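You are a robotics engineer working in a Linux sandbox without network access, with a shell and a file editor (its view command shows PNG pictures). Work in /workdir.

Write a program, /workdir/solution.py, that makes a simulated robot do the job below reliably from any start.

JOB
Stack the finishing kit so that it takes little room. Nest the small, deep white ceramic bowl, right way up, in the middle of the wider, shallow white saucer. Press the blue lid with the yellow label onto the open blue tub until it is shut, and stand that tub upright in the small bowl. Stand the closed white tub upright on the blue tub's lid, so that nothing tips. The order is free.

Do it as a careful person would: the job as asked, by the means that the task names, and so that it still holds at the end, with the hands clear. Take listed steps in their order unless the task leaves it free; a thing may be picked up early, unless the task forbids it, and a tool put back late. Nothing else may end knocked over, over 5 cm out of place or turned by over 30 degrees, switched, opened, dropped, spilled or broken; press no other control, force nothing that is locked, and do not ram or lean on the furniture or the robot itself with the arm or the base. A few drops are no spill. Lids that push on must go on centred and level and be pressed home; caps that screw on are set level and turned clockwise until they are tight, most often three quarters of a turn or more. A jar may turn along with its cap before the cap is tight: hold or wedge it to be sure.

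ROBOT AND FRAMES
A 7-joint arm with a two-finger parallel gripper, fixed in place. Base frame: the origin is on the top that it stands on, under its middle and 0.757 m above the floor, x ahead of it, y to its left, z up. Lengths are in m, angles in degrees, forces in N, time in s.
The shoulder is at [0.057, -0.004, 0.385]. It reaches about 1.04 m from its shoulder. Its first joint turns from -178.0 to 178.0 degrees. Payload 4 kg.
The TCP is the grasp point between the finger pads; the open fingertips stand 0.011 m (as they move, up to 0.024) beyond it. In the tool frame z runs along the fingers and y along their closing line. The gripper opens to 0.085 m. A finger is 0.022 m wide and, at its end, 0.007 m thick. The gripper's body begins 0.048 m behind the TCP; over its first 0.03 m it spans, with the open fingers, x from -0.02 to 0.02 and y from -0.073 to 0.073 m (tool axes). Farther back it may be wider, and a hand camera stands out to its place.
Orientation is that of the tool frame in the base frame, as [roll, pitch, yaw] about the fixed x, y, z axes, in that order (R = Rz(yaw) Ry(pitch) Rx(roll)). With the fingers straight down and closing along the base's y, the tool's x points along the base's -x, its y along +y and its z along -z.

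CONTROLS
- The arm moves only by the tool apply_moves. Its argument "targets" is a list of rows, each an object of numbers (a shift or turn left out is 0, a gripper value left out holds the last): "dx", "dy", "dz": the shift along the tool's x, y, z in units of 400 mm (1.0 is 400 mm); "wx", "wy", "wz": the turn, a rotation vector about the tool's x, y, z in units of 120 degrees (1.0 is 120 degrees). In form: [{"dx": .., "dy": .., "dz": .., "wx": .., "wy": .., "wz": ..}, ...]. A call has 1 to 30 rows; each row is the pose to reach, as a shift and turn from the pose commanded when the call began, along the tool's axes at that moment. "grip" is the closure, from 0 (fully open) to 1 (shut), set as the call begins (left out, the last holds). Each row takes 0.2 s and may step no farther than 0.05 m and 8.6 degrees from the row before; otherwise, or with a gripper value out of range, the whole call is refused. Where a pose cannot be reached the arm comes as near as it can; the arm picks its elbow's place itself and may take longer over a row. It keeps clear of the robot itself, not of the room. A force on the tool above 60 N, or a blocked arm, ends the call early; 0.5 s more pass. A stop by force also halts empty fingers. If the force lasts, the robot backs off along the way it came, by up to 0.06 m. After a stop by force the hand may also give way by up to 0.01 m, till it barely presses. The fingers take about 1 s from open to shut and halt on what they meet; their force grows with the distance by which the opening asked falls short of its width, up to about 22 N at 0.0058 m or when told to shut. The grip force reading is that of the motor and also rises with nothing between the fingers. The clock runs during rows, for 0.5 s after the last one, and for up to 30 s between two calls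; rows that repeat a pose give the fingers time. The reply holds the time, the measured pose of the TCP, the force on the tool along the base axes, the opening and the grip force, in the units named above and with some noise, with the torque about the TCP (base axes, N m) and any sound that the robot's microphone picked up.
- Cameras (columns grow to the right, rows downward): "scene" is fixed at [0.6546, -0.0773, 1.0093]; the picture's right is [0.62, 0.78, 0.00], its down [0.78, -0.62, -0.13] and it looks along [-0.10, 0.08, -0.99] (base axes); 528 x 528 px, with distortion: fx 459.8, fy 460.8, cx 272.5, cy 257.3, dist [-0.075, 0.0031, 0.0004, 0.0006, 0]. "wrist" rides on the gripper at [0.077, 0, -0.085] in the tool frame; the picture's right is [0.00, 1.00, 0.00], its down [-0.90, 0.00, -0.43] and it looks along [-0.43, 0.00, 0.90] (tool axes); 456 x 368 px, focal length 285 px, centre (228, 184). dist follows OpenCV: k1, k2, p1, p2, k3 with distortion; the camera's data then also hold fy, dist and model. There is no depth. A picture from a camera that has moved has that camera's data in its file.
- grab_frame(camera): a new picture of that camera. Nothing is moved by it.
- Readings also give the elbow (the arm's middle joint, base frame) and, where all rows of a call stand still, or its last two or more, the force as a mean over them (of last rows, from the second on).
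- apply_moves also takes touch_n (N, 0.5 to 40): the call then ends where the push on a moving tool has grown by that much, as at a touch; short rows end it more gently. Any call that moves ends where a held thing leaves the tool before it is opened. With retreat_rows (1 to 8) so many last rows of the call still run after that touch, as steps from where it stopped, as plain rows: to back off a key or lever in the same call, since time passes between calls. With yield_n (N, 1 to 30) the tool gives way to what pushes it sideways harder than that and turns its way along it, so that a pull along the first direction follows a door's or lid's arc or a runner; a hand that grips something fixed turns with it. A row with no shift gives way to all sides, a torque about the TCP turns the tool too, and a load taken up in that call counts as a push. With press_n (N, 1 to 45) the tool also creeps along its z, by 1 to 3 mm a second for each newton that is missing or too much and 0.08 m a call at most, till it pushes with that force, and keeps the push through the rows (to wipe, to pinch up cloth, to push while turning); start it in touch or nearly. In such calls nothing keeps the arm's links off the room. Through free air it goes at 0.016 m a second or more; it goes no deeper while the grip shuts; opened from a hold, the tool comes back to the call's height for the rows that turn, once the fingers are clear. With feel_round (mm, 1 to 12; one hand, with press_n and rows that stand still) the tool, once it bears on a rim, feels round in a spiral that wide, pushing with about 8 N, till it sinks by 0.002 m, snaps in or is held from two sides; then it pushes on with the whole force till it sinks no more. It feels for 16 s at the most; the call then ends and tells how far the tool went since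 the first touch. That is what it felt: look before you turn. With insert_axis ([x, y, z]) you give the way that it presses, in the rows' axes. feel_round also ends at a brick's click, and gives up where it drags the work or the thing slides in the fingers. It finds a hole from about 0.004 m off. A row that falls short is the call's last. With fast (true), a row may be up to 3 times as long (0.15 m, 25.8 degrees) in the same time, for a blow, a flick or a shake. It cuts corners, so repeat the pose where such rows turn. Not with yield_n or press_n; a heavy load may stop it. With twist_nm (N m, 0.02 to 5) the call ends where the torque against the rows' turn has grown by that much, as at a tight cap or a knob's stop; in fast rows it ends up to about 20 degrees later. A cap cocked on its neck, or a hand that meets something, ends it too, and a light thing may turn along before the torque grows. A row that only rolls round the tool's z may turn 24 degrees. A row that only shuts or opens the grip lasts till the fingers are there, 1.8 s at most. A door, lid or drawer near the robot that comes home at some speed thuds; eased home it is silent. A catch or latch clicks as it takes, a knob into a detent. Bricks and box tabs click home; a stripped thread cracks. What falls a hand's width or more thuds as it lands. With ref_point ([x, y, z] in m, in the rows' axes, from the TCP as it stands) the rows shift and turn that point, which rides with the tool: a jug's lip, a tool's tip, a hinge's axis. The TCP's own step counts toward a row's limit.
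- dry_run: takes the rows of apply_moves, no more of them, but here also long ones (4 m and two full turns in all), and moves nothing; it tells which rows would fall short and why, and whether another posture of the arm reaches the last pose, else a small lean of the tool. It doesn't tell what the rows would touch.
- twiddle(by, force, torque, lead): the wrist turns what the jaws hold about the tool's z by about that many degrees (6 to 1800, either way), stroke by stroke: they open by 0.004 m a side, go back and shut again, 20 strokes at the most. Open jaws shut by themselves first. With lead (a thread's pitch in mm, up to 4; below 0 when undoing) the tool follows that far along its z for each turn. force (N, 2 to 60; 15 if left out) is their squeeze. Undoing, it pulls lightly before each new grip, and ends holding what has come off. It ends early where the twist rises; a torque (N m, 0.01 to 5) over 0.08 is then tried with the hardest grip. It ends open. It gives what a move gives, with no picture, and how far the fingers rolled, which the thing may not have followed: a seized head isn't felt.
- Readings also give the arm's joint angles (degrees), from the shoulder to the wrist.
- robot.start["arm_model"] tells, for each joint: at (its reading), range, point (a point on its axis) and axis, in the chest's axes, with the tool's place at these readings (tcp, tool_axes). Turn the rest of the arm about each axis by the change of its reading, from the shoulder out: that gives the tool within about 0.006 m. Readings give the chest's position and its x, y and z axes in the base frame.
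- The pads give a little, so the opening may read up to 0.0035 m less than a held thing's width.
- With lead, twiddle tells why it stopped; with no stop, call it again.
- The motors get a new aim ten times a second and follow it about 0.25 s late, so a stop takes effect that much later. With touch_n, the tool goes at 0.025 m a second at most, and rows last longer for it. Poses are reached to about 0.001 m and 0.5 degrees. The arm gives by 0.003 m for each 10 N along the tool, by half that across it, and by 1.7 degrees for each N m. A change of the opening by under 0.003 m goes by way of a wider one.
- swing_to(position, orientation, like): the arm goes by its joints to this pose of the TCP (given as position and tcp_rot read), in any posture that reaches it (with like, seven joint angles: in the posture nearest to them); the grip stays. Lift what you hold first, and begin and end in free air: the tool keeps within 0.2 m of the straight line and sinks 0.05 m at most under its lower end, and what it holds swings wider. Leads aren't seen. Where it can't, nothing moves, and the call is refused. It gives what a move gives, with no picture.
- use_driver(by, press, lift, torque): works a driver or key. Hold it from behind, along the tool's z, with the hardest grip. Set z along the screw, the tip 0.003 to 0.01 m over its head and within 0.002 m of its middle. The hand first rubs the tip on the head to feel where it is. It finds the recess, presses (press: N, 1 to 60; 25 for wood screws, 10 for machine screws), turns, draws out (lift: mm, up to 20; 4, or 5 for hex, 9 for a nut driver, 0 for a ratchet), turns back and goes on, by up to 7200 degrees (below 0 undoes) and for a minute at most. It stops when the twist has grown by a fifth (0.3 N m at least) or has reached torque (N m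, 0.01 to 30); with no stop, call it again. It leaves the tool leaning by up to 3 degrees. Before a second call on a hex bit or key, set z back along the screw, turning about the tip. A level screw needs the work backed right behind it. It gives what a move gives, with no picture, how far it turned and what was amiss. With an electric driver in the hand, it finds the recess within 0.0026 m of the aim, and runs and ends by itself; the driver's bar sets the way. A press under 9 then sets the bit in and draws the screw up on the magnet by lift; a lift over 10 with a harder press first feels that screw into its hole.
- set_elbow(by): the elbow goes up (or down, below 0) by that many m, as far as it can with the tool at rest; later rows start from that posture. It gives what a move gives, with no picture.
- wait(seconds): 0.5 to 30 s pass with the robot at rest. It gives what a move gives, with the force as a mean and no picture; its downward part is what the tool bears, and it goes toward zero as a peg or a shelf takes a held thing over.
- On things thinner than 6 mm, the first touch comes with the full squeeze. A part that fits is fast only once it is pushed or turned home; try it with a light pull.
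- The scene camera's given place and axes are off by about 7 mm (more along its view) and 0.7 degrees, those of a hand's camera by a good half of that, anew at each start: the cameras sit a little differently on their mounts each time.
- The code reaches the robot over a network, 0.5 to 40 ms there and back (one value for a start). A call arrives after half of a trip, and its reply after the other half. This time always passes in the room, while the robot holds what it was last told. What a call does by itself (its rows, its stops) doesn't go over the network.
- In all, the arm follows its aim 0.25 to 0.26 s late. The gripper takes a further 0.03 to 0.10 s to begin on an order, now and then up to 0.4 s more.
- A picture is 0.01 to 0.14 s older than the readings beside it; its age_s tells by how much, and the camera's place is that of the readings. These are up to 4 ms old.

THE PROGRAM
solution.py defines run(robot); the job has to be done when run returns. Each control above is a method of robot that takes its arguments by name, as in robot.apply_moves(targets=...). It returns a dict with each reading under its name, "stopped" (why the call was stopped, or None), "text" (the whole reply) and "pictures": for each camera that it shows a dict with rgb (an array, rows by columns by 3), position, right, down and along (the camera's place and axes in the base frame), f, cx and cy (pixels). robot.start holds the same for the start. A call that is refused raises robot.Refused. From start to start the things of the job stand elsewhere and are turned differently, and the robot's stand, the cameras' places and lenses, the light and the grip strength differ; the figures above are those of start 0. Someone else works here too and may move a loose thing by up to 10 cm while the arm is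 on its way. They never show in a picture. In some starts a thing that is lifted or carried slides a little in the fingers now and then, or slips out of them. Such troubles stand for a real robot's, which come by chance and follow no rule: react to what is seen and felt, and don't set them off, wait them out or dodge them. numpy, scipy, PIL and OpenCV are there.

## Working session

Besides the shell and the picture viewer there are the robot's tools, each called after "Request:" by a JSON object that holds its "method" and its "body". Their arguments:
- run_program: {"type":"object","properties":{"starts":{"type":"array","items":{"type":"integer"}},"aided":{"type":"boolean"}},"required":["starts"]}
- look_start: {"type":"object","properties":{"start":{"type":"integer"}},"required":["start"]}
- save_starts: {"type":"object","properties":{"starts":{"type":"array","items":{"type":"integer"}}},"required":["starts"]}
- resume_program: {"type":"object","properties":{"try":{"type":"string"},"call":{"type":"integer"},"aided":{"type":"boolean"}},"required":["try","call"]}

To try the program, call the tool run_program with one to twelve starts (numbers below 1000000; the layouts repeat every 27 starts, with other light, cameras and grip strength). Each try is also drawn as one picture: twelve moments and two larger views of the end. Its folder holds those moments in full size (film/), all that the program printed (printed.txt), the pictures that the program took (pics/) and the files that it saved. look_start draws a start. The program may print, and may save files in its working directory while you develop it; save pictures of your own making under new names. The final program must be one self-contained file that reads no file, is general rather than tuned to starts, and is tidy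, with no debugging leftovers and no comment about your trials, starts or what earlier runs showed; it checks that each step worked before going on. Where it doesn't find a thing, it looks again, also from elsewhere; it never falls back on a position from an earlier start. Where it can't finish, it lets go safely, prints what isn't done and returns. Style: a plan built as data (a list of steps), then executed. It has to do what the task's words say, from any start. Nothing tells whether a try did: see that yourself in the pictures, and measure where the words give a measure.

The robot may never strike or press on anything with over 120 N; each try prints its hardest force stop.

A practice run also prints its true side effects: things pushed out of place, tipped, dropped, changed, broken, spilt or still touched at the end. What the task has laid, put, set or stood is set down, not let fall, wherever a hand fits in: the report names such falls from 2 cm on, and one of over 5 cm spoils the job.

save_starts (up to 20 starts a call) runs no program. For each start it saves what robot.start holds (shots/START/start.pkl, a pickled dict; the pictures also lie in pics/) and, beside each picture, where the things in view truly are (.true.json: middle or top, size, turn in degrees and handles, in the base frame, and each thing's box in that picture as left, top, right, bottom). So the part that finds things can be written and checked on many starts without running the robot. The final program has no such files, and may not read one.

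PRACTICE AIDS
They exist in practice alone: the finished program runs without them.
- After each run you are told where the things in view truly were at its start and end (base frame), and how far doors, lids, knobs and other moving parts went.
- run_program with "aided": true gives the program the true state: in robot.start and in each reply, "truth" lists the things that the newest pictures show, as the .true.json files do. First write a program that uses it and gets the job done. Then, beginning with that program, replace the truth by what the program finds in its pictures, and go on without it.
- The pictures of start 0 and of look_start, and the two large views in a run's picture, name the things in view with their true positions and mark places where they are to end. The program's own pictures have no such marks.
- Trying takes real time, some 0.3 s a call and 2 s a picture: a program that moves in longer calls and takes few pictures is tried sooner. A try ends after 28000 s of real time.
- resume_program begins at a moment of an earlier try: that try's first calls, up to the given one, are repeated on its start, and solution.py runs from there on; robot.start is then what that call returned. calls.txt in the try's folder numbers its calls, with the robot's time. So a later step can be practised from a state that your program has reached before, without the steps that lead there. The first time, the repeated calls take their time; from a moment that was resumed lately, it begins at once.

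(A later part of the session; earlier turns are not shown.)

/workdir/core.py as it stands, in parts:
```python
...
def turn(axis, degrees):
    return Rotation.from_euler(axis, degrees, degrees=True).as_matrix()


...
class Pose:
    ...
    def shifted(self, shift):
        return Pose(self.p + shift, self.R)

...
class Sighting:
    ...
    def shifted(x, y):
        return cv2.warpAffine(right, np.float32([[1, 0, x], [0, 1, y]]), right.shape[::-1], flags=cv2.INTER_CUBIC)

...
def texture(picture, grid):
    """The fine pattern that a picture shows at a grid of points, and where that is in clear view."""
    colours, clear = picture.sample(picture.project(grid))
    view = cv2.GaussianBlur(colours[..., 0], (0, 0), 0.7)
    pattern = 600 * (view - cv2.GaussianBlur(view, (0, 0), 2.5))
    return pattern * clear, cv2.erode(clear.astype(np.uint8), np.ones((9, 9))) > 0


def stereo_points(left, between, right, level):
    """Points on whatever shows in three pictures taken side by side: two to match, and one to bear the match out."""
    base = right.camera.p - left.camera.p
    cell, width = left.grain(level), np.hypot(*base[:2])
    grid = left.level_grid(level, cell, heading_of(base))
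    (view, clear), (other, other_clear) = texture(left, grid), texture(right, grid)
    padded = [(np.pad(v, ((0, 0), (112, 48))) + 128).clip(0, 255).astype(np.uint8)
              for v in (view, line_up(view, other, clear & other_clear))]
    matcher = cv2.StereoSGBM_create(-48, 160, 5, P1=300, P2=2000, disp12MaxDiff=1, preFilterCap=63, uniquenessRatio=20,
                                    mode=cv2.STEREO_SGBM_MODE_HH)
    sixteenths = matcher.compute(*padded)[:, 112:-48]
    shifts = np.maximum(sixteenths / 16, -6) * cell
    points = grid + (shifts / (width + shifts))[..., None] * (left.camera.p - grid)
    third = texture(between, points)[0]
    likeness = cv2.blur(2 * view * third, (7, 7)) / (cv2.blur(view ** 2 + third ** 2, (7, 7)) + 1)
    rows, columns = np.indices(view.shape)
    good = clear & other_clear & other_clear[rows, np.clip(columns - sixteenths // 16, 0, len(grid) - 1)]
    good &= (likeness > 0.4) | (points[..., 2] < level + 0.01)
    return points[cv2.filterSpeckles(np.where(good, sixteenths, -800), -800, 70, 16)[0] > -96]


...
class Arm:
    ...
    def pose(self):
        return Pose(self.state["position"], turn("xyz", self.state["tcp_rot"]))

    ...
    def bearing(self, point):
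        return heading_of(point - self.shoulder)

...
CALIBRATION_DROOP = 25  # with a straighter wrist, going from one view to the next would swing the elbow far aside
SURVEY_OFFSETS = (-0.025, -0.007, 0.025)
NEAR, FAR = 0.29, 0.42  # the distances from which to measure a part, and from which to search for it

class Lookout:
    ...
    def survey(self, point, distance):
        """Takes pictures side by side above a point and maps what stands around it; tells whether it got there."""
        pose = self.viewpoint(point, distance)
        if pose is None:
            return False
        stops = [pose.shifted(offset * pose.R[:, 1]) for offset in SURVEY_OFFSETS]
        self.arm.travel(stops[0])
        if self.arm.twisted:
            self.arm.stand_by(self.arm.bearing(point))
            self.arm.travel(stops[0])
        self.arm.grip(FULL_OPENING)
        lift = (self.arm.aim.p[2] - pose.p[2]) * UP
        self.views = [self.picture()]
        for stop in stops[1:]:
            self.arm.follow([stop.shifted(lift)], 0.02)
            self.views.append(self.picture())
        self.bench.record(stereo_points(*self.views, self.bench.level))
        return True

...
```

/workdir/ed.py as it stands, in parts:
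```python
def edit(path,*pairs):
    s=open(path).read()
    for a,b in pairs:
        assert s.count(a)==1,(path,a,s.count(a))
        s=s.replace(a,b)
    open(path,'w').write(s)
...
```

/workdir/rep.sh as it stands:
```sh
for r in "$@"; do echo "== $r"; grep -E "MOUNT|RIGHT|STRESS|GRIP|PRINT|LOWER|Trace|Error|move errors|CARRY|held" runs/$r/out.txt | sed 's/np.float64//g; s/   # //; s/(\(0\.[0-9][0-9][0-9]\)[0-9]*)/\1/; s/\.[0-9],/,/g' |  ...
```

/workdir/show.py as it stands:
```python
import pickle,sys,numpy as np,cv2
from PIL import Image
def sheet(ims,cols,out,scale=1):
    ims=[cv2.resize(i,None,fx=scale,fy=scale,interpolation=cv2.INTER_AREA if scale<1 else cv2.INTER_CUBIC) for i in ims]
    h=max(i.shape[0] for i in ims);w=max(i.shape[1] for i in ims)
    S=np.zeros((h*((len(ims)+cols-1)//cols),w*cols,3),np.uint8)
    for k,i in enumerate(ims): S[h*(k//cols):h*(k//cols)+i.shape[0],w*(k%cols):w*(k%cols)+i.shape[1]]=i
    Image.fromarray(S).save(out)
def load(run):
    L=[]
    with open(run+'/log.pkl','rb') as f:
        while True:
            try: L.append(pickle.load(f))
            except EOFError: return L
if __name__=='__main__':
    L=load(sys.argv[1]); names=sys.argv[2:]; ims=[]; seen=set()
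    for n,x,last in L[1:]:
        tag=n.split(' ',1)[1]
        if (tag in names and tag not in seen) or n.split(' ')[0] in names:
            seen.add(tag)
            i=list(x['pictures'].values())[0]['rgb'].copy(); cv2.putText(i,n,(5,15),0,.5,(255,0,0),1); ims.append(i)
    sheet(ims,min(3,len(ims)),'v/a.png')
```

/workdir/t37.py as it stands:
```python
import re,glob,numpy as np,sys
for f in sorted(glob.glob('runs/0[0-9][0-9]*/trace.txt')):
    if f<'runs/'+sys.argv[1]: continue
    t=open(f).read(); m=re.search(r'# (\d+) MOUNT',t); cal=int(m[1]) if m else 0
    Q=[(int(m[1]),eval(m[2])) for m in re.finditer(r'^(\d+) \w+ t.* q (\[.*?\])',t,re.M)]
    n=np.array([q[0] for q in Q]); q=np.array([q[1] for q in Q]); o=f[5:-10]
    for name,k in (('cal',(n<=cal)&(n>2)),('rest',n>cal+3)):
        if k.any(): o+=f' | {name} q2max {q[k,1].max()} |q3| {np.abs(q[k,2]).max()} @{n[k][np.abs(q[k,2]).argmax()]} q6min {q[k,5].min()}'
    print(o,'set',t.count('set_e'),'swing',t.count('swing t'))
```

```bash
cd /workdir && python3 t37.py 028; for r in runs/028_start*; do echo == $r; grep -E "MOUNT|PRINT|LOWER|held|calibrate" $r/out.txt | sed 's/np.float64//g; s/   # //; s/(\(0\.[0-9][0-9][0-9]\)[0-9]*)/\1/' | awk '/calibrate/{printf "%s ", $NF; next}{print}' | cut -c1-190; done; grep MOUNT runs/026_start242/out.txt
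```

```text
028_start218 | cal q2max 72 |q3| 47 @26 q6min 27 | rest q2max 91 |q3| 69 @196 q6min -44 set 3 swing 1
028_start221 | cal q2max 68 |q3| 49 @25 q6min 26 | rest q2max 85 |q3| 20 @76 q6min -53 set 1 swing 1
028_start223 | cal q2max 71 |q3| 43 @25 q6min 27 | rest q2max 101 |q3| 56 @203 q6min -80 set 2 swing 2
028_start225 | cal q2max 82 |q3| 43 @26 q6min 31 | rest q2max 86 |q3| 27 @167 q6min -6 set 0 swing 1
028_start231 | cal q2max 66 |q3| 49 @20 q6min 23 | rest q2max 83 |q3| 28 @208 q6min 1 set 0 swing 1
028_start242 | cal q2max 72 |q3| 48 @26 q6min 27 | rest q2max 92 |q3| 86 @223 q6min -92 set 2 swing 2
== runs/028_start218
1.0)] 1.0)] 1.0)] 1.0)] 1.0)] 1.0)] 1.0)] 35 MOUNT [-2.0, -1.3, -3.5] [ 0.24 -0.08 -0.28] foot [629.3, 371.6, -2.9] err [-0.7, 1.6, 0.1] tt 0 miss 0.37
74 held [-1.0, -0.4, -0.3] turned [-1.8 -3.8  0.1] err [-1.2, 1.1, -1.4] tt 2
76 LOWER True (0.037, 2) off seat [0.2, 0.2, 3.0] snap False
116 held [-0.8, -0.7, -0.8] turned [-0.1 -0.2 -0. ] err [0.1, 1.8, 1.0] tt 0
118 LOWER True (0.023, 2) off seat [0.6, 0.5, 0.8] snap False
119 LOWER True (0.027, 18, 0.001) off seat [2.6, 2.0, -0.5] snap True
153 held [-0.2, 0.1, 0.5] turned [-0.2 -1.2 -0. ] err [-1.1, 1.1, -0.6] tt 0
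155 LOWER True (0.045, 2) off seat [0.2, 0.2, -0.3] snap True
200 held [0.7, -0.4, 0.1] turned [-1.7  2.4  0. ] err [-0.1, 0.9, 0.5] tt 0
202 LOWER True (0.026, 2) off seat [-0.3, 0.4, 0.7] snap True
== runs/028_start221
1.0)] 1.0)] 1.0)] 1.0)] 1.0)] 1.0)] 1.0)] 32 MOUNT [1.0, 0.8, 3.6] [-0.29 -0.45 -0.26] foot [669.3, 171.0, 0.0] err [-0.7, 1.0, 0.0] tt 0 miss 0.47
75 held [-5.0, 0.6, 3.0] turned [-4.   1.2  0. ] err [1.4, 4.9, -2.6] tt 3
77 LOWER True (0.035, 2) off seat [-0.1, 0.7, -0.5] snap False
118 held [-0.5, -0.1, 0.4] turned [ 0.2 -0.1 -0. ] err [-0.7, 0.9, 0.1] tt 0
120 LOWER True (0.031, 2) off seat [0.6, 0.1, 3.8] snap False
123 held [-0.7, -0.3, 0.1] turned [ 0.3 -0.1 -0. ] err [-0.8, 1.3, 0.1] tt 0
125 LOWER True (0.032, 2) off seat [0.9, 0.5, 0.1] snap False
126 LOWER True (0.027, 18, 0.001) off seat [3.3, 1.5, -1.4] snap True
165 held [-0.1, -0.0, 0.1] turned [ 0.3 -0.  -0. ] err [-1.4, 0.9, -0.6] tt 0
167 LOWER True (0.046, 2) off seat [0.7, 0.3, -0.3] snap True
212 held [0.0, -0.5, -0.0] turned [-0.7  0.2  0. ] err [-1.5, 1.3, -0.5] tt 0
214 LOWER True (0.035, 2) off seat [0.5, 0.0, 0.0] snap True
== runs/028_start223
1.0)] 1.0)] 1.0)] 1.0)] 1.0)] 1.0)] 1.0)] 35 MOUNT [2.1, -2.4, -1.9] [ 0.18  0.   -0.45] foot [630.9, 369.8, -3.0] err [0.9, -0.2, -0.0] tt 0 miss 0.18
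77 held [-0.2, 0.2, 1.0] turned [-1.8 -1.7 -0. ] err [1.1, -1.4, -1.3] tt 1
80 LOWER True (0.035, 2) off seat [0.8, 0.1, -0.9] snap False
123 held [-0.4, 0.3, -0.0] turned [ 0.   0.4 -0. ] err [2.1, -0.0, -0.2] tt 0
125 LOWER True (0.020, 2) off seat [-0.8, -0.0, 0.2] snap False
126 LOWER True (0.027, 18, 0.001) off seat [0.5, 0.9, -1.1] snap True
172 held [-0.4, -0.1, 0.8] turned [-0.4 -0.4 -0. ] err [0.7, -1.0, -1.2] tt 0
174 LOWER True (0.041, 2) off seat [0.4, -0.2, -0.9] snap True
218 held [0.7, -0.3, 0.1] turned [-1.1  2.   0. ] err [2.0, 0.0, 0.3] tt 0
220 LOWER True (0.024, 2) off seat [1.0, 1.1, 1.0] snap True
== runs/028_start225
1.0)] 1.0)] 1.0)] 1.0)] 1.0)] 1.0)] 1.0)] 31 MOUNT [1.3, -0.4, 4.8] [ 0.12 -0.14 -0.27] foot [820.3, 171.2, -0.3] err [0.3, 1.2, -0.3] tt 0 miss 0.20
70 held [-1.0, -0.6, 4.8] turned [ 0.4 -0.7  0. ] err [-1.2, 0.3, -1.8] tt 2
72 LOWER True (0.041, 2) off seat [1.1, 0.4, -1.9] snap False
113 held [-0.7, -0.1, 1.1] turned [ 0.1 -0.1  0. ] err [-0.3, 0.9, -0.6] tt 0
115 LOWER True (0.019, 2) off seat [-0.5, 0.6, -0.9] snap False
116 LOWER True (0.027, 18, 0.001) off seat [5.6, 1.7, -2.0] snap True
155 held [-0.8, 0.0, 0.5] turned [ 0.1 -0.9 -0. ] err [0.1, 0.4, -1.5] tt 0
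157 LOWER True (0.041, 2) off seat [0.5, 0.5, -0.6] snap True
200 held [-0.0, 0.1, -0.0] turned [ 0.2  0.1 -0. ] err [-0.1, 1.3, -0.7] tt 0
202 LOWER True (0.027, 2) off seat [-0.3, 0.2, 0.1] snap True
== runs/028_start231
1.0)] 1.0)] 1.0)] 1.0)] 1.0)] 1.0)] 1.0)] 29 MOUNT [3.5, 0.0, -4.7] [ 0.12 -0.05  0.33] foot [634.9, -254.8, -3.0] err [-1.1, 0.2, -0.0] tt 0 miss 0.23
68 held [-0.4, 0.9, 1.8] turned [-1.2 -0.6 -0. ] err [-1.4, -0.7, -1.3] tt 2
70 LOWER True (0.037, 2) off seat [0.4, 0.1, -0.9] snap False
114 held [-0.1, -0.1, -0.0] turned [-0.   0.5 -0. ] err [-0.7, 0.3, 0.2] tt 0
116 LOWER True (0.021, 2) off seat [-1.0, 0.1, 0.3] snap False
117 LOWER True (0.027, 18, 0.001) off seat [0.3, 0.0, -0.9] snap True
157 held [-0.3, 0.3, 0.3] turned [ 0.3 -0.8  0. ] err [-1.4, 0.2, -0.4] tt 0
159 LOWER True (0.048, 2) off seat [0.4, 0.1, -0.3] snap True
203 held [-0.1, 0.0, 0.0] turned [ 0.1 -0.2  0. ] err [-1.5, -0.5, -0.8] tt 0
205 LOWER True (0.026, 2) off seat [0.5, -0.3, 0.0] snap True
== runs/028_start242
1.0)] 1.0)] 1.0)] 1.0)] 1.0)] 1.0)] 1.0)] 35 MOUNT [-0.6, -3.3, -4.5] [-0.08  0.37 -0.02] foot [628.8, 370.0, -2.5] err [-1.2, -0.0, 0.5] tt 0 miss 0.26
76 held [-0.7, 0.2, 0.2] turned [-1.8 -2.3  0. ] err [-2.1, -0.6, 0.2] tt 1
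78 LOWER True (0.042, 2) off seat [0.5, -0.7, 0.8] snap False
121 held [-0.0, -0.2, 0.3] turned [0.3 0.6 0. ] err [-0.3, 0.0, 0.9] tt 0
123 LOWER True (0.019, 2) off seat [-1.2, -0.1, -0.0] snap False
124 LOWER True (0.027, 18, 0.001) off seat [-0.2, 2.1, -1.2] snap True
170 held [-0.8, 0.1, 0.9] turned [ 0.  -0.9 -0. ] err [-1.8, -0.9, -0.8] tt 0
172 LOWER True (0.047, 2) off seat [0.2, -0.1, -1.0] snap True
216 held [0.2, -0.4, -0.3] turned [-1.8 -0.3  0. ] err [-0.6, -0.5, 0.6] tt 0
218 LOWER True (0.032, 2) off seat [1.2, -0.3, 0.6] snap True
   # 45 MOUNT [-0.5, -3.5, -4.6] [-0.11  0.37  0.13] foot [629.0, 369.8, -2.7] err [-1.0, -0.2, 0.3] tt 0 miss 0.29
```

```bash
cd /workdir && for r in 242 223 218; do echo == $r; grep -E "^[0-9]+ (apply|set_e|swing)|GRIP" runs/028_start$r/trace.txt | sed 's/F \[[^]]*\] w [0-9.]*//; s/np.float64//g' | awk '{n=($1=="#")?$2:$1} (n>=22&&n<=30)||(n>=195&&n<=228)' | cut -c1-150; done
```

```text
== 242
22 apply t48.8 [0.6109, 0.3601, 0.0919]   q [34, 58, -6, 77, 30, 32, -28] elb [0.36, 0.2, 0.61] 
23 apply t50.3 [0.6208, 0.3666, 0.0807]   q [25, 60, -14, 77, 27, 27, -21] elb [0.39, 0.15, 0.59] 
25 apply t52.7 [0.5883, 0.3532, 0.1144]   q [0, 67, -43, 72, 16, 43, 5] elb [0.45, -0.01, 0.55] 
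26 apply t54.2 [0.5803, 0.3461, 0.124]   q [-3, 72, -48, 67, 12, 52, 11] elb [0.46, -0.03, 0.51] 
27 set_e t56.6 [0.5798, 0.3464, 0.1237]   q [10, 63, -12, 68, -30, 55, 38] elb [0.43, 0.06, 0.58] 
29 apply t62.2 [0.5518, 0.3472, 0.0964]   q [50, 61, 31, 71, -33, 55, -60] elb [0.3, 0.28, 0.59] 
196 apply t318.0 [0.8143, 0.2696, 0.2217]   q [20, 64, 1, 35, -1, 58, 0] elb [0.42, 0.12, 0.56] 
198 apply t319.8 [0.8232, 0.2387, 0.2217]   q [17, 64, 0, 36, -1, 58, 2] elb [0.42, 0.11, 0.57] 
   # 199 GRIP white tub lean 48 swing -70 [[7.05, -63.82], [0.0, 19.17]]
200 apply t325.0 [0.823, 0.2386, 0.2214]  {'grip': 0.32} q [17, 64, 0, 35, -1, 59, 2] elb [0.42, 0.11, 0.56] 
201 apply t329.6 [0.7837, 0.1097, 0.0873]   q [38, 86, 49, 35, -1, 65, -94] elb [0.39, 0.26, 0.4] 
203 apply t331.9 [0.7945, 0.0871, 0.0633]   q [35, 89, 49, 32, -1, 65, -94] elb [0.4, 0.24, 0.39] 
205 apply t335.5 [0.7953, 0.0864, 0.0335]  {'touch_n': 3} q [34, 92, 49, 29, -1, 65, -96] elb [0.41, 0.23, 0.36] 
207 apply t337.6 [0.7954, 0.0866, 0.0337]  {'grip': 1.0} q [34, 92, 49, 29, -1, 65, -96] elb [0.41, 0.23, 0.36] 
209 apply t339.7 [0.7952, 0.0859, 0.0456]   q [35, 91, 49, 30, -1, 65, -96] elb [0.41, 0.24, 0.37] 
210 apply t342.1 [0.7959, 0.0868, 0.0839]   q [36, 87, 49, 33, -1, 65, -93] elb [0.4, 0.24, 0.4] 
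211 apply t343.9 [0.7599, 0.1197, 0.0953]   q [49, 77, 48, 69, 0, 32, -83] elb [0.33, 0.31, 0.47] 
212 set_e t346.8 [0.7601, 0.1201, 0.0953]   q [32, 69, 9, 68, 58, 44, -118] elb [0.4, 0.21, 0.53] 
213 apply t349.2 [0.7441, 0.2025, 0.0576]   q [30, 66, 8, 91, 137, 25, -168] elb [0.39, 0.19, 0.55] 
214 apply t350.9 [0.7753, 0.2501, 0.1014]   q [10, 63, -14, 87, 156, 20, -147] elb [0.43, 0.06, 0.57] 
215 apply t352.1 [0.7765, 0.2514, 0.1005]   q [10, 64, -16, 87, 156, 20, -145] elb [0.44, 0.06, 0.57] 
217 apply t355.5 [0.844, 0.2731, 0.1012]   q [13, 68, -10, 69, 143, 7, -136] elb [0.44, 0.09, 0.54] 
218 apply t358.7 [0.8453, 0.2721, 0.075]  {'touch_n': 2} q [12, 72, -12, 68, 146, 9, -137] elb [0.45, 0.08, 0.52] ['stopped in row 13: the force on th
219 apply t360.4 [0.8446, 0.2721, 0.0749]  {'grip': 0.35} q [12, 71, -12, 68, 146, 9, -136] elb [0.45, 0.08, 0.52] 
220 apply t363.6 [0.8435, 0.2715, 0.1347]   q [15, 64, -7, 70, 139, 4, -135] elb [0.43, 0.09, 0.56] 
221 apply t365.6 [0.8113, 0.2857, 0.2445]   q [30, 64, 36, 36, 142, -63, -169] elb [0.39, 0.19, 0.56] 
222 apply t366.8 [0.8092, 0.2857, 0.2508]   q [30, 65, 37, 33, 143, -66, -170] elb [0.39, 0.18, 0.56] 
223 apply t370.0 [0.7957, 0.2791, 0.3805]   q [27, 65, 86, 11, 97, -92, -176] elb [0.41, 0.17, 0.56] 
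224 swing t379.0 [0.5325, 0.1642, 0.3801]   q [-2, 9, -24, 114, 12, 22, -11] elb [0.12, -0.01, 0.8] 
225 apply t380.8 [0.6368, 0.2134, 0.3307]   q [8, 28, -18, 92, 19, 31, -17] elb [0.26, 0.02, 0.75] 
226 apply t382.6 [0.7943, 0.2812, 0.2568]   q [16, 60, -17, 39, 18, 59, -8] elb [0.41, 0.1, 0.59] 
227 apply t384.0 [0.8099, 0.2877, 0.2507]   q [17, 65, -16, 30, 17, 64, -7] elb [0.43, 0.11, 0.56] 
228 apply t385.9 [0.8099, 0.2877, 0.2507]  {'grip': 0.0} q [17, 65, -16, 30, 17, 64, -7] elb [0.43, 0.11, 0.56] 
== 223
22 apply t45.0 [0.613, 0.3606, 0.092]   q [33, 58, -8, 76, 31, 33, -28] elb [0.36, 0.19, 0.61] 
23 apply t46.5 [0.6218, 0.3675, 0.0806]   q [24, 60, -16, 77, 29, 27, -21] elb [0.39, 0.15, 0.6] 
25 apply t48.8 [0.5922, 0.3528, 0.1121]   q [0, 68, -43, 71, 17, 44, 4] elb [0.45, -0.0, 0.54] 
26 set_e t51.0 [0.5927, 0.353, 0.112]   q [12, 61, -16, 71, -19, 44, 29] elb [0.42, 0.07, 0.59] 
27 apply t52.5 [0.5833, 0.347, 0.1227]   q [6, 65, -20, 67, -21, 53, 32] elb [0.44, 0.04, 0.56] 
29 apply t58.1 [0.5537, 0.3472, 0.0967]   q [47, 60, 24, 71, -26, 54, -64] elb [0.31, 0.26, 0.59] 
196 apply t315.3 [0.8453, 0.271, 0.2183]   q [19, 69, -1, 27, 2, 59, -2] elb [0.43, 0.12, 0.54] 
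198 apply t316.9 [0.8528, 0.2537, 0.2185]   q [17, 69, -1, 26, 2, 60, -1] elb [0.44, 0.11, 0.53] 
200 apply t318.6 [0.8627, 0.2235, 0.2185]   q [14, 69, -2, 25, 1, 60, 1] elb [0.44, 0.1, 0.53] 
   # 201 GRIP white tub lean 57 swing 70 [[3.33, 76.16], [0.0, 17.26]]
202 apply t323.4 [0.8628, 0.2235, 0.2187]  {'grip': 0.32} q [14, 69, -2, 25, 1, 60, 2] elb [0.44, 0.1, 0.53] 
203 apply t327.4 [0.7923, 0.045, 0.0803]   q [-26, 95, -56, 26, 1, 70, 101] elb [0.43, -0.19, 0.35] 
205 apply t329.6 [0.7997, 0.0739, 0.0609]   q [-23, 97, -56, 24, 0, 69, 101] elb [0.44, -0.17, 0.33] 
207 apply t333.3 [0.7994, 0.074, 0.0304]  {'touch_n': 3} q [-21, 101, -56, 19, 0, 70, 103] elb [0.44, -0.16, 0.31] 
209 apply t335.3 [0.7999, 0.074, 0.0313]  {'grip': 1.0} q [-20, 101, -56, 17, 0, 72, 103] elb [0.44, -0.15, 0.3] 
211 apply t337.5 [0.7998, 0.0738, 0.0419]   q [-21, 100, -56, 19, 0, 71, 103] elb [0.44, -0.16, 0.32] 
212 apply t339.7 [0.7994, 0.0734, 0.0763]   q [-23, 96, -56, 25, 0, 69, 100] elb [0.44, -0.18, 0.34] 
213 apply t341.6 [0.7531, 0.1212, 0.0776]   q [-35, 88, -56, 71, -2, 25, 94] elb [0.4, -0.25, 0.4] 
214 set_e t345.0 [0.7533, 0.121, 0.0774]   q [-17, 74, -12, 72, -72, 45, 136] elb [0.44, -0.12, 0.5] 
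215 apply t347.3 [0.7823, 0.2165, 0.07]   q [12, 69, 2, 90, -157, 38, 168] elb [0.44, 0.08, 0.53] 
216 apply t349.1 [0.8192, 0.2384, 0.0912]   q [27, 69, 17, 84, -168, 30, 155] elb [0.41, 0.17, 0.53] 
217 apply t349.8 [0.8192, 0.2382, 0.0911]   q [27, 69, 17, 84, -168, 30, 155] elb [0.41, 0.17, 0.53] 
219 apply t353.7 [0.8901, 0.2581, 0.0896]   q [27, 76, 22, 66, -159, 23, 139] elb [0.43, 0.18, 0.48] 
220 apply t356.1 [0.8912, 0.2597, 0.0725]  {'touch_n': 2} q [28, 78, 23, 65, -160, 23, 138] elb [0.43, 0.19, 0.47] ['stopped in row 10: the force on t
221 apply t357.9 [0.8905, 0.2589, 0.0722]  {'grip': 0.35} q [28, 78, 23, 65, -160, 23, 138] elb [0.43, 0.19, 0.46] 
222 apply t361.0 [0.891, 0.259, 0.1334]   q [27, 71, 21, 68, -155, 20, 137] elb [0.42, 0.18, 0.52] 
223 apply t363.2 [0.8478, 0.2678, 0.2323]   q [9, 64, -31, 44, -141, -46, 160] elb [0.44, 0.06, 0.57] 
224 apply t364.5 [0.8401, 0.2695, 0.2482]   q [10, 66, -33, 35, -143, -56, 165] elb [0.44, 0.07, 0.56] 
225 apply t366.9 [0.8366, 0.2682, 0.3794]   q [17, 66, -37, 8, -142, -80, 175] elb [0.43, 0.1, 0.56] 
226 swing t377.0 [0.5375, 0.1485, 0.3805]   q [-5, 9, -25, 114, 12, 22, -11] elb [0.13, -0.01, 0.8] 
227 apply t378.8 [0.6442, 0.1901, 0.3337]   q [5, 27, -18, 95, 21, 27, -18] elb [0.25, 0.01, 0.76] 
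228 apply t380.5 [0.8126, 0.257, 0.2596]   q [12, 57, -18, 49, 22, 48, -12] elb [0.41, 0.07, 0.61] 
== 218
22 apply t44.4 [0.6139, 0.3596, 0.0906]   q [34, 58, -5, 77, 28, 32, -27] elb [0.36, 0.2, 0.61] 
23 apply t45.9 [0.6236, 0.3651, 0.0804]   q [25, 60, -14, 77, 25, 27, -19] elb [0.39, 0.15, 0.6] 
25 apply t48.3 [0.5929, 0.3497, 0.1137]   q [0, 67, -42, 71, 14, 44, 6] elb [0.45, -0.0, 0.55] 
26 apply t49.8 [0.5833, 0.345, 0.1241]   q [-3, 72, -47, 66, 10, 52, 12] elb [0.46, -0.03, 0.52] 
27 set_e t52.1 [0.5836, 0.3452, 0.124]   q [9, 63, -13, 67, -29, 55, 37] elb [0.43, 0.06, 0.57] 
29 apply t57.7 [0.5548, 0.3459, 0.0964]   q [49, 61, 30, 71, -32, 56, -60] elb [0.31, 0.28, 0.58] 
195 set_e t329.4 [0.7401, 0.0828, 0.0759]   q [30, 66, 14, 78, 55, 31, -115] elb [0.4, 0.19, 0.55] 
196 apply t331.7 [0.7013, 0.1373, 0.0799]   q [57, 82, 69, 105, 48, -44, -108] elb [0.29, 0.35, 0.43] 
197 set_e t336.0 [0.7017, 0.1369, 0.0798]   q [26, 58, 13, 104, -10, -21, -12] elb [0.38, 0.16, 0.6] 
198 apply t337.7 [0.7064, 0.1773, 0.0948]   q [17, 56, 3, 102, 6, -21, -8] elb [0.4, 0.1, 0.62] 
199 apply t338.5 [0.7063, 0.1774, 0.0948]   q [17, 56, 4, 102, 6, -21, -8] elb [0.39, 0.1, 0.62] 
201 apply t341.2 [0.7693, 0.1941, 0.0946]   q [14, 60, 0, 90, 8, -16, -8] elb [0.42, 0.09, 0.59] 
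202 apply t343.8 [0.7693, 0.1936, 0.0747]  {'touch_n': 2} q [14, 63, 1, 89, 8, -17, -8] elb [0.42, 0.09, 0.57] ['stopped in row 10: the force on the t
203 apply t345.5 [0.7693, 0.1936, 0.0747]  {'grip': 0.35} q [14, 63, 1, 89, 8, -17, -8] elb [0.42, 0.09, 0.57] 
204 apply t348.7 [0.7696, 0.1919, 0.1343]   q [13, 56, 0, 91, 9, -12, -8] elb [0.4, 0.08, 0.62] 
205 apply t350.7 [0.737, 0.2136, 0.2517]   q [14, 48, -6, 65, 7, 45, -7] elb [0.36, 0.07, 0.67] 
206 apply t351.6 [0.7373, 0.2134, 0.2515]   q [14, 48, -6, 65, 7, 45, -7] elb [0.36, 0.08, 0.67] 
207 apply t353.6 [0.7379, 0.2134, 0.2517]  {'grip': 0.0} q [14, 48, -6, 65, 7, 45, -7] elb [0.36, 0.08, 0.67] 
209 apply t355.2 [0.7416, 0.1953, 0.2528]   q [12, 47, -6, 66, 7, 45, -5] elb [0.36, 0.07, 0.67] 
211 apply t357.0 [0.75, 0.1648, 0.252]   q [9, 48, -7, 66, 7, 45, -2] elb [0.37, 0.05, 0.67] 
```

```bash
cd /workdir && grep -h "GRIP white" runs/019_start*/out.txt runs/02[48]_start*/out.txt -H | sed 's/np.float64//g; s/runs.//; s/.out.txt: *#//' ; ls runs/028_start242/*.npz runs/028_start223/*.npz runs/024_start69/*.npz; python3 - <<'E'
import numpy as np,cv2,glob
from show import sheet
ims=[]
for r in ('028_start242','028_start223','024_start69','028_start218'):
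    f=sorted(glob.glob(f'runs/{r}/map*.npz'),key=lambda f:int(f.split('map')[1][:-4]))[-1]
    h=np.load(f)['h'][280+40:280+240,280-150:280+150][::-1,::-1]
    im=cv2.applyColorMap((np.clip(h/.1,0,1)**.6*255).astype(np.uint8),cv2.COLORMAP_TURBO)[...,::-1]
    im=cv2.resize(im,None,fx=2.4,fy=2.4,interpolation=cv2.INTER_NEAREST); cv2.putText(im,r,(5,15),0,.5,(255,255,255),1); ims.append(im)
sheet(ims,2,'v/a.png')
E
```

```text
019_start163 179 GRIP white tub lean 51 swing -70 [[3.32, -63.74], [0.0, 12.12]]
019_start167 211 GRIP white tub lean 0 swing 40 [[0.4, 39.95], [0.0, -1.96]]
019_start168 179 GRIP white tub lean 0 swing 20 [[0.2, 20.16], [0.0, 2.86]]
019_start170 192 GRIP white tub lean 12 swing -60 [[1.31, -53.88], [0.0, 18.26]]
019_start172 171 GRIP white tub lean 0 swing -20 [[0.2, -19.94], [0.0, -1.89]]
019_start175 172 GRIP white tub lean 0 swing 0 [[0.0, -0.04], [0.0, 3.38]]
019_start176 178 GRIP white tub lean 9 swing -30 [[0.41, -30.12], [0.0, -6.22]]
019_start178 172 GRIP white tub lean 0 swing 0 [[0.0, -0.1], [0.0, -7.51]]
019_start182 166 GRIP white tub lean 0 swing -20 [[0.2, -19.97], [0.0, -6.73]]
019_start184 164 GRIP white tub lean 0 swing 0 [[0.0, 0.16], [0.0, 4.89]]
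019_start186 171 GRIP white tub lean 0 swing 0 [[0.0, 0.16], [0.0, 3.28]]
019_start187 167 GRIP white tub lean 0 swing 50 [[0.5, 49.9], [0.0, 0.36]]
024_start220 209 GRIP white tub lean 0 swing 0 [[0.0, 0.13], [0.0, -8.71]]
024_start38 243 GRIP white tub lean 0 swing -60 [[0.62, -59.73], [0.0, -3.5]]
024_start69 197 GRIP white tub lean 36 swing 70 [[4.17, 20.32], [0.0, -23.91]]
024_start71 228 GRIP white tub lean 0 swing 40 [[0.4, 39.93], [0.0, -1.62]]
024_start72 372 GRIP white tub lean 3 swing 60 [[0.6, 111.43], [0.04, 52.05]]
024_start75 201 GRIP white tub lean 0 swing 0 [[0.0, -0.12], [0.0, -0.78]]
024_start80 210 GRIP white tub lean 30 swing 70 [[3.39, 76.08], [0.0, 19.28]]
024_start93 206 GRIP white tub lean 0 swing -10 [[0.1, -10.14], [0.0, 8.44]]
028_start218 182 GRIP white tub lean 42 swing -70 [[1.36, -63.7], [0.0, 15.38]]
028_start221 197 GRIP white tub lean 0 swing -20 [[0.2, -19.79], [0.0, -1.31]]
028_start223 201 GRIP white tub lean 57 swing 70 [[3.33, 76.16], [0.0, 17.26]]
028_start225 185 GRIP white tub lean 0 swing 0 [[0.0, 0.12], [0.0, -8.09]]
028_start231 186 GRIP white tub lean 30 swing 30 [[5.37, -19.81], [0.0, -23.9]]
028_start242 199 GRIP white tub lean 48 swing -70 [[7.05, -63.82], [0.0, 19.17]]
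runs/024_start69/map111.npz
runs/024_start69/map152.npz
runs/024_start69/map197.npz
runs/024_start69/map68.npz
runs/028_start223/map109.npz
runs/028_start223/map151.npz
runs/028_start223/map201.npz
runs/028_start223/map60.npz
runs/028_start242/map107.npz
runs/028_start242/map149.npz
runs/028_start242/map199.npz
runs/028_start242/map61.npz
```

View /workdir/v/a.png

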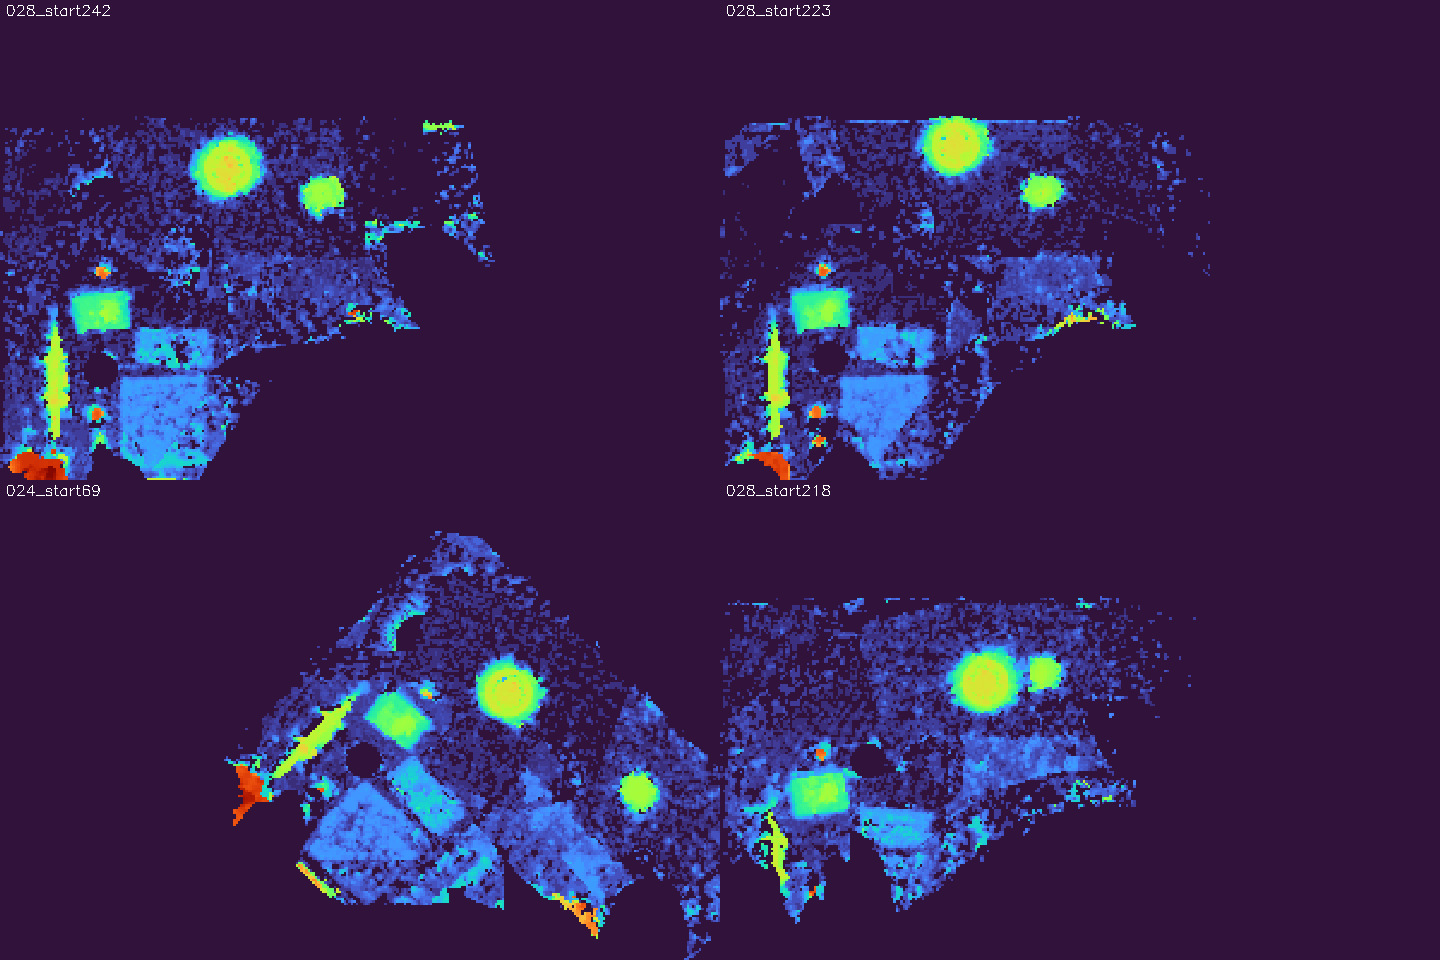

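```bash
cd /workdir && python3 - <<'E'
from ed import *
edit('src/d_0_lookout.py',
("SURVEY_OFFSETS = (-0.025, -0.007, 0.025)\n","SURVEY_OFFSETS = ((0.0, 0.025, 0.0), (-0.02, 0.007, 0.0), (0.0, -0.025, 0.0))  # ahead, left, up\n"),
("stops = [pose.shifted(offset * pose.R[:, 1]) for offset in SURVEY_OFFSETS]","stops = [pose.shifted(turn(\"z\", self.arm.bearing(point)) @ offset) for offset in SURVEY_OFFSETS]"),
("Takes pictures side by side above a point and maps","Takes three pictures above a point and maps"))
edit('src/b3_relief.py',
('''def stereo_points(left, between, right, level):
    """Points on whatever shows in three pictures taken side by side: two to match, and one to bear the match out."""
''','''def stereo_points(left, witness, right, level):
    """Points on whatever shows in two pictures taken side by side, as far as a third from off their line agrees."""
'''),
("texture(between, points)","texture(witness, points)"))
E
sh mk.sh; awk 'length>120' core.py; cat > t39.py <<'E'
import numpy as np,cv2,glob,sys
from show import sheet
ims=[]
for r in sys.argv[1:]:
    f=sorted(glob.glob(f'runs/{r}/map*.npz'),key=lambda f:int(f.split('map')[1][:-4]))[-1]
    h=np.load(f)['h'][280+40:280+240,280-150:280+150][::-1,::-1]
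    im=cv2.applyColorMap((np.clip(h/.1,0,1)**.6*255).astype(np.uint8),cv2.COLORMAP_TURBO)[...,::-1]
    im=cv2.resize(im,None,fx=2.4,fy=2.4,interpolation=cv2.INTER_NEAREST); cv2.putText(im,r,(5,15),0,.5,(255,255,255),1); ims.append(im)
sheet(ims,2,'v/a.png')
E
```

```text
(no output)
```

Request:
{"method": "run_program", "body": {"starts": [242,223,69,218], "aided": true}}

```text
start 242: the program ran to its end; ended at 371 s after 229 calls; force stops 0; side effects: none; picture: runs/029_start242/film.png
truly, at the start (base frame, m): dip dish middle [0.78, 0.531, 0.012], turned 76.0 degrees; trinket dish middle [0.851, 0.276, 0.009], turned 141.0 degrees; flux tub middle [0.429, 0.538, 0.008], turned -56.0 degrees; wax tub middle [0.8, 0.08, 0.011], turned 90.0 degrees; flux tub lid middle [0.63, 0.37, 0.002], turned 90.0 degrees; bass tailpiece stud middle [0.402, -0.052, 0.076], turned to -0.0 degrees (shut -720.0, open 720.0); tailpiece middle [0.36, -0.048, 0.073], slid to 0.0 (shut -0.003, open 0.003); treble tailpiece stud middle [0.318, -0.045, 0.076], turned to -0.0 degrees (shut -720.0, open 720.0); guitar strap middle [0.491, -0.152, 0.006]; notched straightedge middle [0.521, -0.188, 0.001], turned 75.0 degrees; electric guitar middle [0.333, -0.392, 0.044], turned 85.0 degrees; guitar volume knob middle [0.28, -0.023, 0.075], turned to 300.0 degrees (shut 0.0, open 300.0); guitar pick middle [0.612, 0.222, 0.001], turned 130.0 degrees; guitar bass-cut knob middle [0.241, 0.013, 0.068], turned to 0.0 degrees (shut 0.0, open 300.0); wax tub lid middle [0.8, 0.08, 0.023], turned 90.0 degrees; guitar tone knob middle [0.235, -0.047, 0.071], turned to 300.0 degrees (shut 0.0, open 300.0)
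truly, at the end (base frame, m): dip dish middle [0.851, 0.276, 0.02], turned 62.0 degrees; trinket dish middle [0.851, 0.276, 0.009], turned 141.0 degrees; wax tub middle [0.852, 0.278, 0.052], turned 173.0 degrees; flux tub lid middle [0.852, 0.277, 0.033], turned 97.0 degrees; wax tub lid middle [0.852, 0.278, 0.064], turned 173.0 degrees; guitar pick middle [0.612, 0.222, 0.001], turned 130.0 degrees; brown flux dauber middle [0.635, 0.535, 0.032], turned 90.0 degrees
truly, parts that move: bass tailpiece stud turns from -720 (shut) to 720 (open) degrees: -0 at the start, -0 to -0 on the way, -0 at the end; tailpiece slides from -3 (shut) to 3 (open) mm: 0 at the start, 0 to 0 on the way, 0 at the end; treble tailpiece stud turns from -720 (shut) to 720 (open) degrees: -0 at the start, -0 to -0 on the way, -0 at the end; guitar volume knob turns from 0 (shut) to 300 (open) degrees: 300 at the start, 300 to 300 on the way, 300 at the end; guitar bass-cut knob turns from 0 (shut) to 300 (open) degrees: 0 at the start, 0 to 0 on the way, 0 at the end; guitar tone knob turns from 0 (shut) to 300 (open) degrees: 300 at the start, 300 to 300 on the way, 300 at the end; amplifier gain knob turns from 0 (shut) to 270 (open) degrees: 135 at the start, 135 to 135 on the way, 135 at the end; amplifier volume knob turns from 0 (shut) to 270 (open) degrees: 135 at the start, 135 to 135 on the way, 135 at the end

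start 223: the program ran to its end; ended at 366 s after 226 calls; force stops 0; side effects: none; picture: runs/029_start223/film.png
truly, at the start (base frame, m): dip dish middle [0.732, 0.553, 0.012], turned 87.0 degrees; trinket dish middle [0.897, 0.26, 0.009], turned 114.0 degrees; flux tub middle [0.451, 0.521, 0.008], turned 69.0 degrees; wax tub middle [0.8, 0.08, 0.011], turned 90.0 degrees; flux tub lid middle [0.63, 0.37, 0.002], turned 90.0 degrees; bass tailpiece stud middle [0.402, -0.052, 0.076], turned to -0.0 degrees (shut -720.0, open 720.0); tailpiece middle [0.36, -0.048, 0.073], slid to 0.0 (shut -0.003, open 0.003); guitar strap middle [0.491, -0.152, 0.006]; notched straightedge middle [0.521, -0.188, 0.001], turned 75.0 degrees; treble tailpiece stud middle [0.318, -0.045, 0.076], turned to -0.0 degrees (shut -720.0, open 720.0); electric guitar middle [0.333, -0.392, 0.044], turned 85.0 degrees; guitar volume knob middle [0.28, -0.023, 0.075], turned to 300.0 degrees (shut 0.0, open 300.0); capo lever middle [0.527, -0.308, 0.007], turned to -0.0 degrees (shut 0.0, open 25.0); capo middle [0.523, -0.306, 0.008], turned 75.0 degrees; guitar tone knob middle [0.235, -0.047, 0.071], turned to 300.0 degrees (shut 0.0, open 300.0); wax tub lid middle [0.8, 0.08, 0.023], turned 90.0 degrees
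truly, at the end (base frame, m): dip dish middle [0.896, 0.262, 0.02], turned 66.0 degrees; trinket dish middle [0.896, 0.261, 0.009], turned 114.0 degrees; flux tub middle [0.896, 0.263, 0.024], turned 33.0 degrees; wax tub middle [0.896, 0.263, 0.052], turned 81.0 degrees; flux tub lid middle [0.896, 0.263, 0.033], turned 74.0 degrees; wax tub lid middle [0.896, 0.263, 0.064], turned 81.0 degrees; guitar pick middle [0.612, 0.222, 0.001], turned 130.0 degrees; brown flux dauber middle [0.635, 0.535, 0.032], turned 90.0 degrees
truly, parts that move: bass tailpiece stud turns from -720 (shut) to 720 (open) degrees: -0 at the start, -0 to -0 on the way, -0 at the end; tailpiece slides from -3 (shut) to 3 (open) mm: 0 at the start, 0 to 0 on the way, 0 at the end; treble tailpiece stud turns from -720 (shut) to 720 (open) degrees: -0 at the start, -0 to -0 on the way, -0 at the end; guitar volume knob turns from 0 (shut) to 300 (open) degrees: 300 at the start, 300 to 300 on the way, 300 at the end; capo lever turns from 0 (shut) to 25 (open) degrees: -0 at the start, -0 to -0 on the way, -0 at the end; guitar tone knob turns from 0 (shut) to 300 (open) degrees: 300 at the start, 300 to 300 on the way, 300 at the end; amplifier power switch turns from -18 (shut) to 18 (open) degrees: -18 at the start, -18 to -18 on the way, -18 at the end; amplifier volume knob turns from 0 (shut) to 270 (open) degrees: 135 at the start, 135 to 135 on the way, 135 at the end

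start 69: the program ran to its end; ended at 413 s after 252 calls; force stops 0; side effects: none; picture: runs/029_start69/film.png
truly, at the start (base frame, m): dip dish middle [0.865, -0.127, 0.012], turned 26.0 degrees; trinket dish middle [0.757, -0.309, 0.009], turned -63.0 degrees; flux tub middle [0.614, -0.009, 0.008], turned 135.0 degrees; wax tub middle [0.551, -0.58, 0.011], turned 45.0 degrees; flux tub lid middle [0.636, -0.255, 0.002], turned 45.0 degrees; guitar pick middle [0.518, -0.347, 0.001], turned 85.0 degrees; rosewood offcut middle [0.544, -0.134, 0.001], turned 41.0 degrees; guitar jack plug middle [0.305, -0.156, 0.007], turned 45.0 degrees; microfibre cloth middle [0.445, -0.011, 0.0]; bass tailpiece stud middle [0.177, -0.392, 0.076], turned to -0.0 degrees (shut -720.0, open 720.0); wiring jig middle [0.7, -0.078, 0.015], turned 53.0 degrees; brown flux dauber middle [0.757, -0.142, 0.032], turned 45.0 degrees; tailpiece middle [0.15, -0.359, 0.073], slid to 0.0 (shut -0.003, open 0.003); amplifier volume knob middle [0.359, 0.153, 0.196], turned to 135.0 degrees (shut 0.0, open 270.0); treble tailpiece stud middle [0.122, -0.327, 0.076], turned to -0.0 degrees (shut -720.0, open 720.0); guitar volume knob middle [0.111, -0.286, 0.075], turned to 300.0 degrees (shut 0.0, open 300.0)
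truly, at the end (base frame, m): dip dish middle [0.688, -0.358, 0.02], turned -4.0 degrees; trinket dish middle [0.687, -0.357, 0.009], turned -63.0 degrees; flux tub lid middle [0.689, -0.359, 0.033], turned 39.0 degrees; wax tub lid middle [0.69, -0.359, 0.064], turned 45.0 degrees; guitar pick middle [0.518, -0.347, 0.001], turned 85.0 degrees; brown flux dauber middle [0.757, -0.142, 0.032], turned 45.0 degrees; rosewood offcut middle [0.544, -0.134, 0.001], turned 41.0 degrees; wiring jig middle [0.7, -0.078, 0.015], turned 53.0 degrees
truly, parts that move: bass tailpiece stud turns from -720 (shut) to 720 (open) degrees: -0 at the start, -0 to -0 on the way, -0 at the end; tailpiece slides from -3 (shut) to 3 (open) mm: 0 at the start, 0 to 0 on the way, 0 at the end; amplifier volume knob turns from 0 (shut) to 270 (open) degrees: 135 at the start, 135 to 135 on the way, 135 at the end; treble tailpiece stud turns from -720 (shut) to 720 (open) degrees: -0 at the start, -0 to -0 on the way, -0 at the end; guitar volume knob turns from 0 (shut) to 300 (open) degrees: 300 at the start, 300 to 300 on the way, 300 at the end; soldering heat knob turns from 0 (shut) to 270 (open) degrees: 0 at the start, 0 to 0 on the way, 0 at the end; soldering power switch turns from -18 (shut) to 18 (open) degrees: -18 at the start, -18 to -18 on the way, -18 at the end
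Trying again: a move ended early (stopped in row 6: the held thing left the tool; the commanded pose is now the measured one).

start 218: the program ran to its end; ended at 387 s after 231 calls; force stops 0; side effects: none; picture: runs/029_start218/film.png
truly, at the start (base frame, m): dip dish middle [0.728, 0.599, 0.012], turned 117.0 degrees; trinket dish middle [0.781, 0.196, 0.009], turned -79.0 degrees; flux tub middle [0.615, 0.438, 0.008], turned 113.0 degrees; flux tub lid middle [0.63, 0.37, 0.002], turned 90.0 degrees; amplifier power switch middle [0.151, 0.525, 0.2], turned to -18.0 degrees (shut -18.0, open 18.0); amplifier volume knob middle [0.146, 0.462, 0.196], turned to 135.0 degrees (shut 0.0, open 270.0); amplifier gain knob middle [0.146, 0.4, 0.196], turned to 135.0 degrees (shut 0.0, open 270.0); input jack plug middle [0.148, 0.348, 0.196], turned 90.0 degrees; practice amplifier middle [0.12, 0.44, 0.093], turned 90.0 degrees; soldering heat knob middle [0.216, 0.647, 0.08], turned to 0.0 degrees (shut 0.0, open 270.0); white wax dauber middle [0.28, 0.545, 0.032], turned 90.0 degrees; grey oil dauber middle [0.34, 0.55, 0.032], turned 90.0 degrees; soldering station middle [0.19, 0.665, 0.035], turned 90.0 degrees; microfibre cloth middle [0.322, 0.407, 0.0]; practice amplifier cord middle [-0.01, 0.559, 0.02]; soldering iron middle [0.382, 0.635, 0.031], turned 90.0 degrees
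truly, at the end (base frame, m): dip dish middle [0.779, 0.197, 0.02], turned 73.0 degrees; trinket dish middle [0.781, 0.196, 0.009], turned -79.0 degrees; wax tub lid middle [0.778, 0.197, 0.064], turned 170.0 degrees; guitar pick middle [0.612, 0.222, 0.001], turned 130.0 degrees; rosewood offcut middle [0.48, 0.39, 0.001], turned 86.0 degrees; bass tailpiece stud middle [0.402, -0.052, 0.076], turned to -0.0 degrees (shut -720.0, open 720.0); brown flux dauber middle [0.635, 0.535, 0.032], turned 90.0 degrees
truly, parts that move: amplifier power switch turns from -18 (shut) to 18 (open) degrees: -18 at the start, -18 to -18 on the way, -18 at the end; amplifier volume knob turns from 0 (shut) to 270 (open) degrees: 135 at the start, 135 to 135 on the way, 135 at the end; amplifier gain knob turns from 0 (shut) to 270 (open) degrees: 135 at the start, 135 to 135 on the way, 135 at the end; soldering heat knob turns from 0 (shut) to 270 (open) degrees: 0 at the start, 0 to 0 on the way, 0 at the end; bass tailpiece stud turns from -720 (shut) to 720 (open) degrees: -0 at the start, -0 to -0 on the way, -0 at the end; tailpiece slides from -3 (shut) to 3 (open) mm: 0 at the start, 0 to 0 on the way, 0 at the end; treble tailpiece stud turns from -720 (shut) to 720 (open) degrees: -0 at the start, -0 to -0 on the way, -0 at the end
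```

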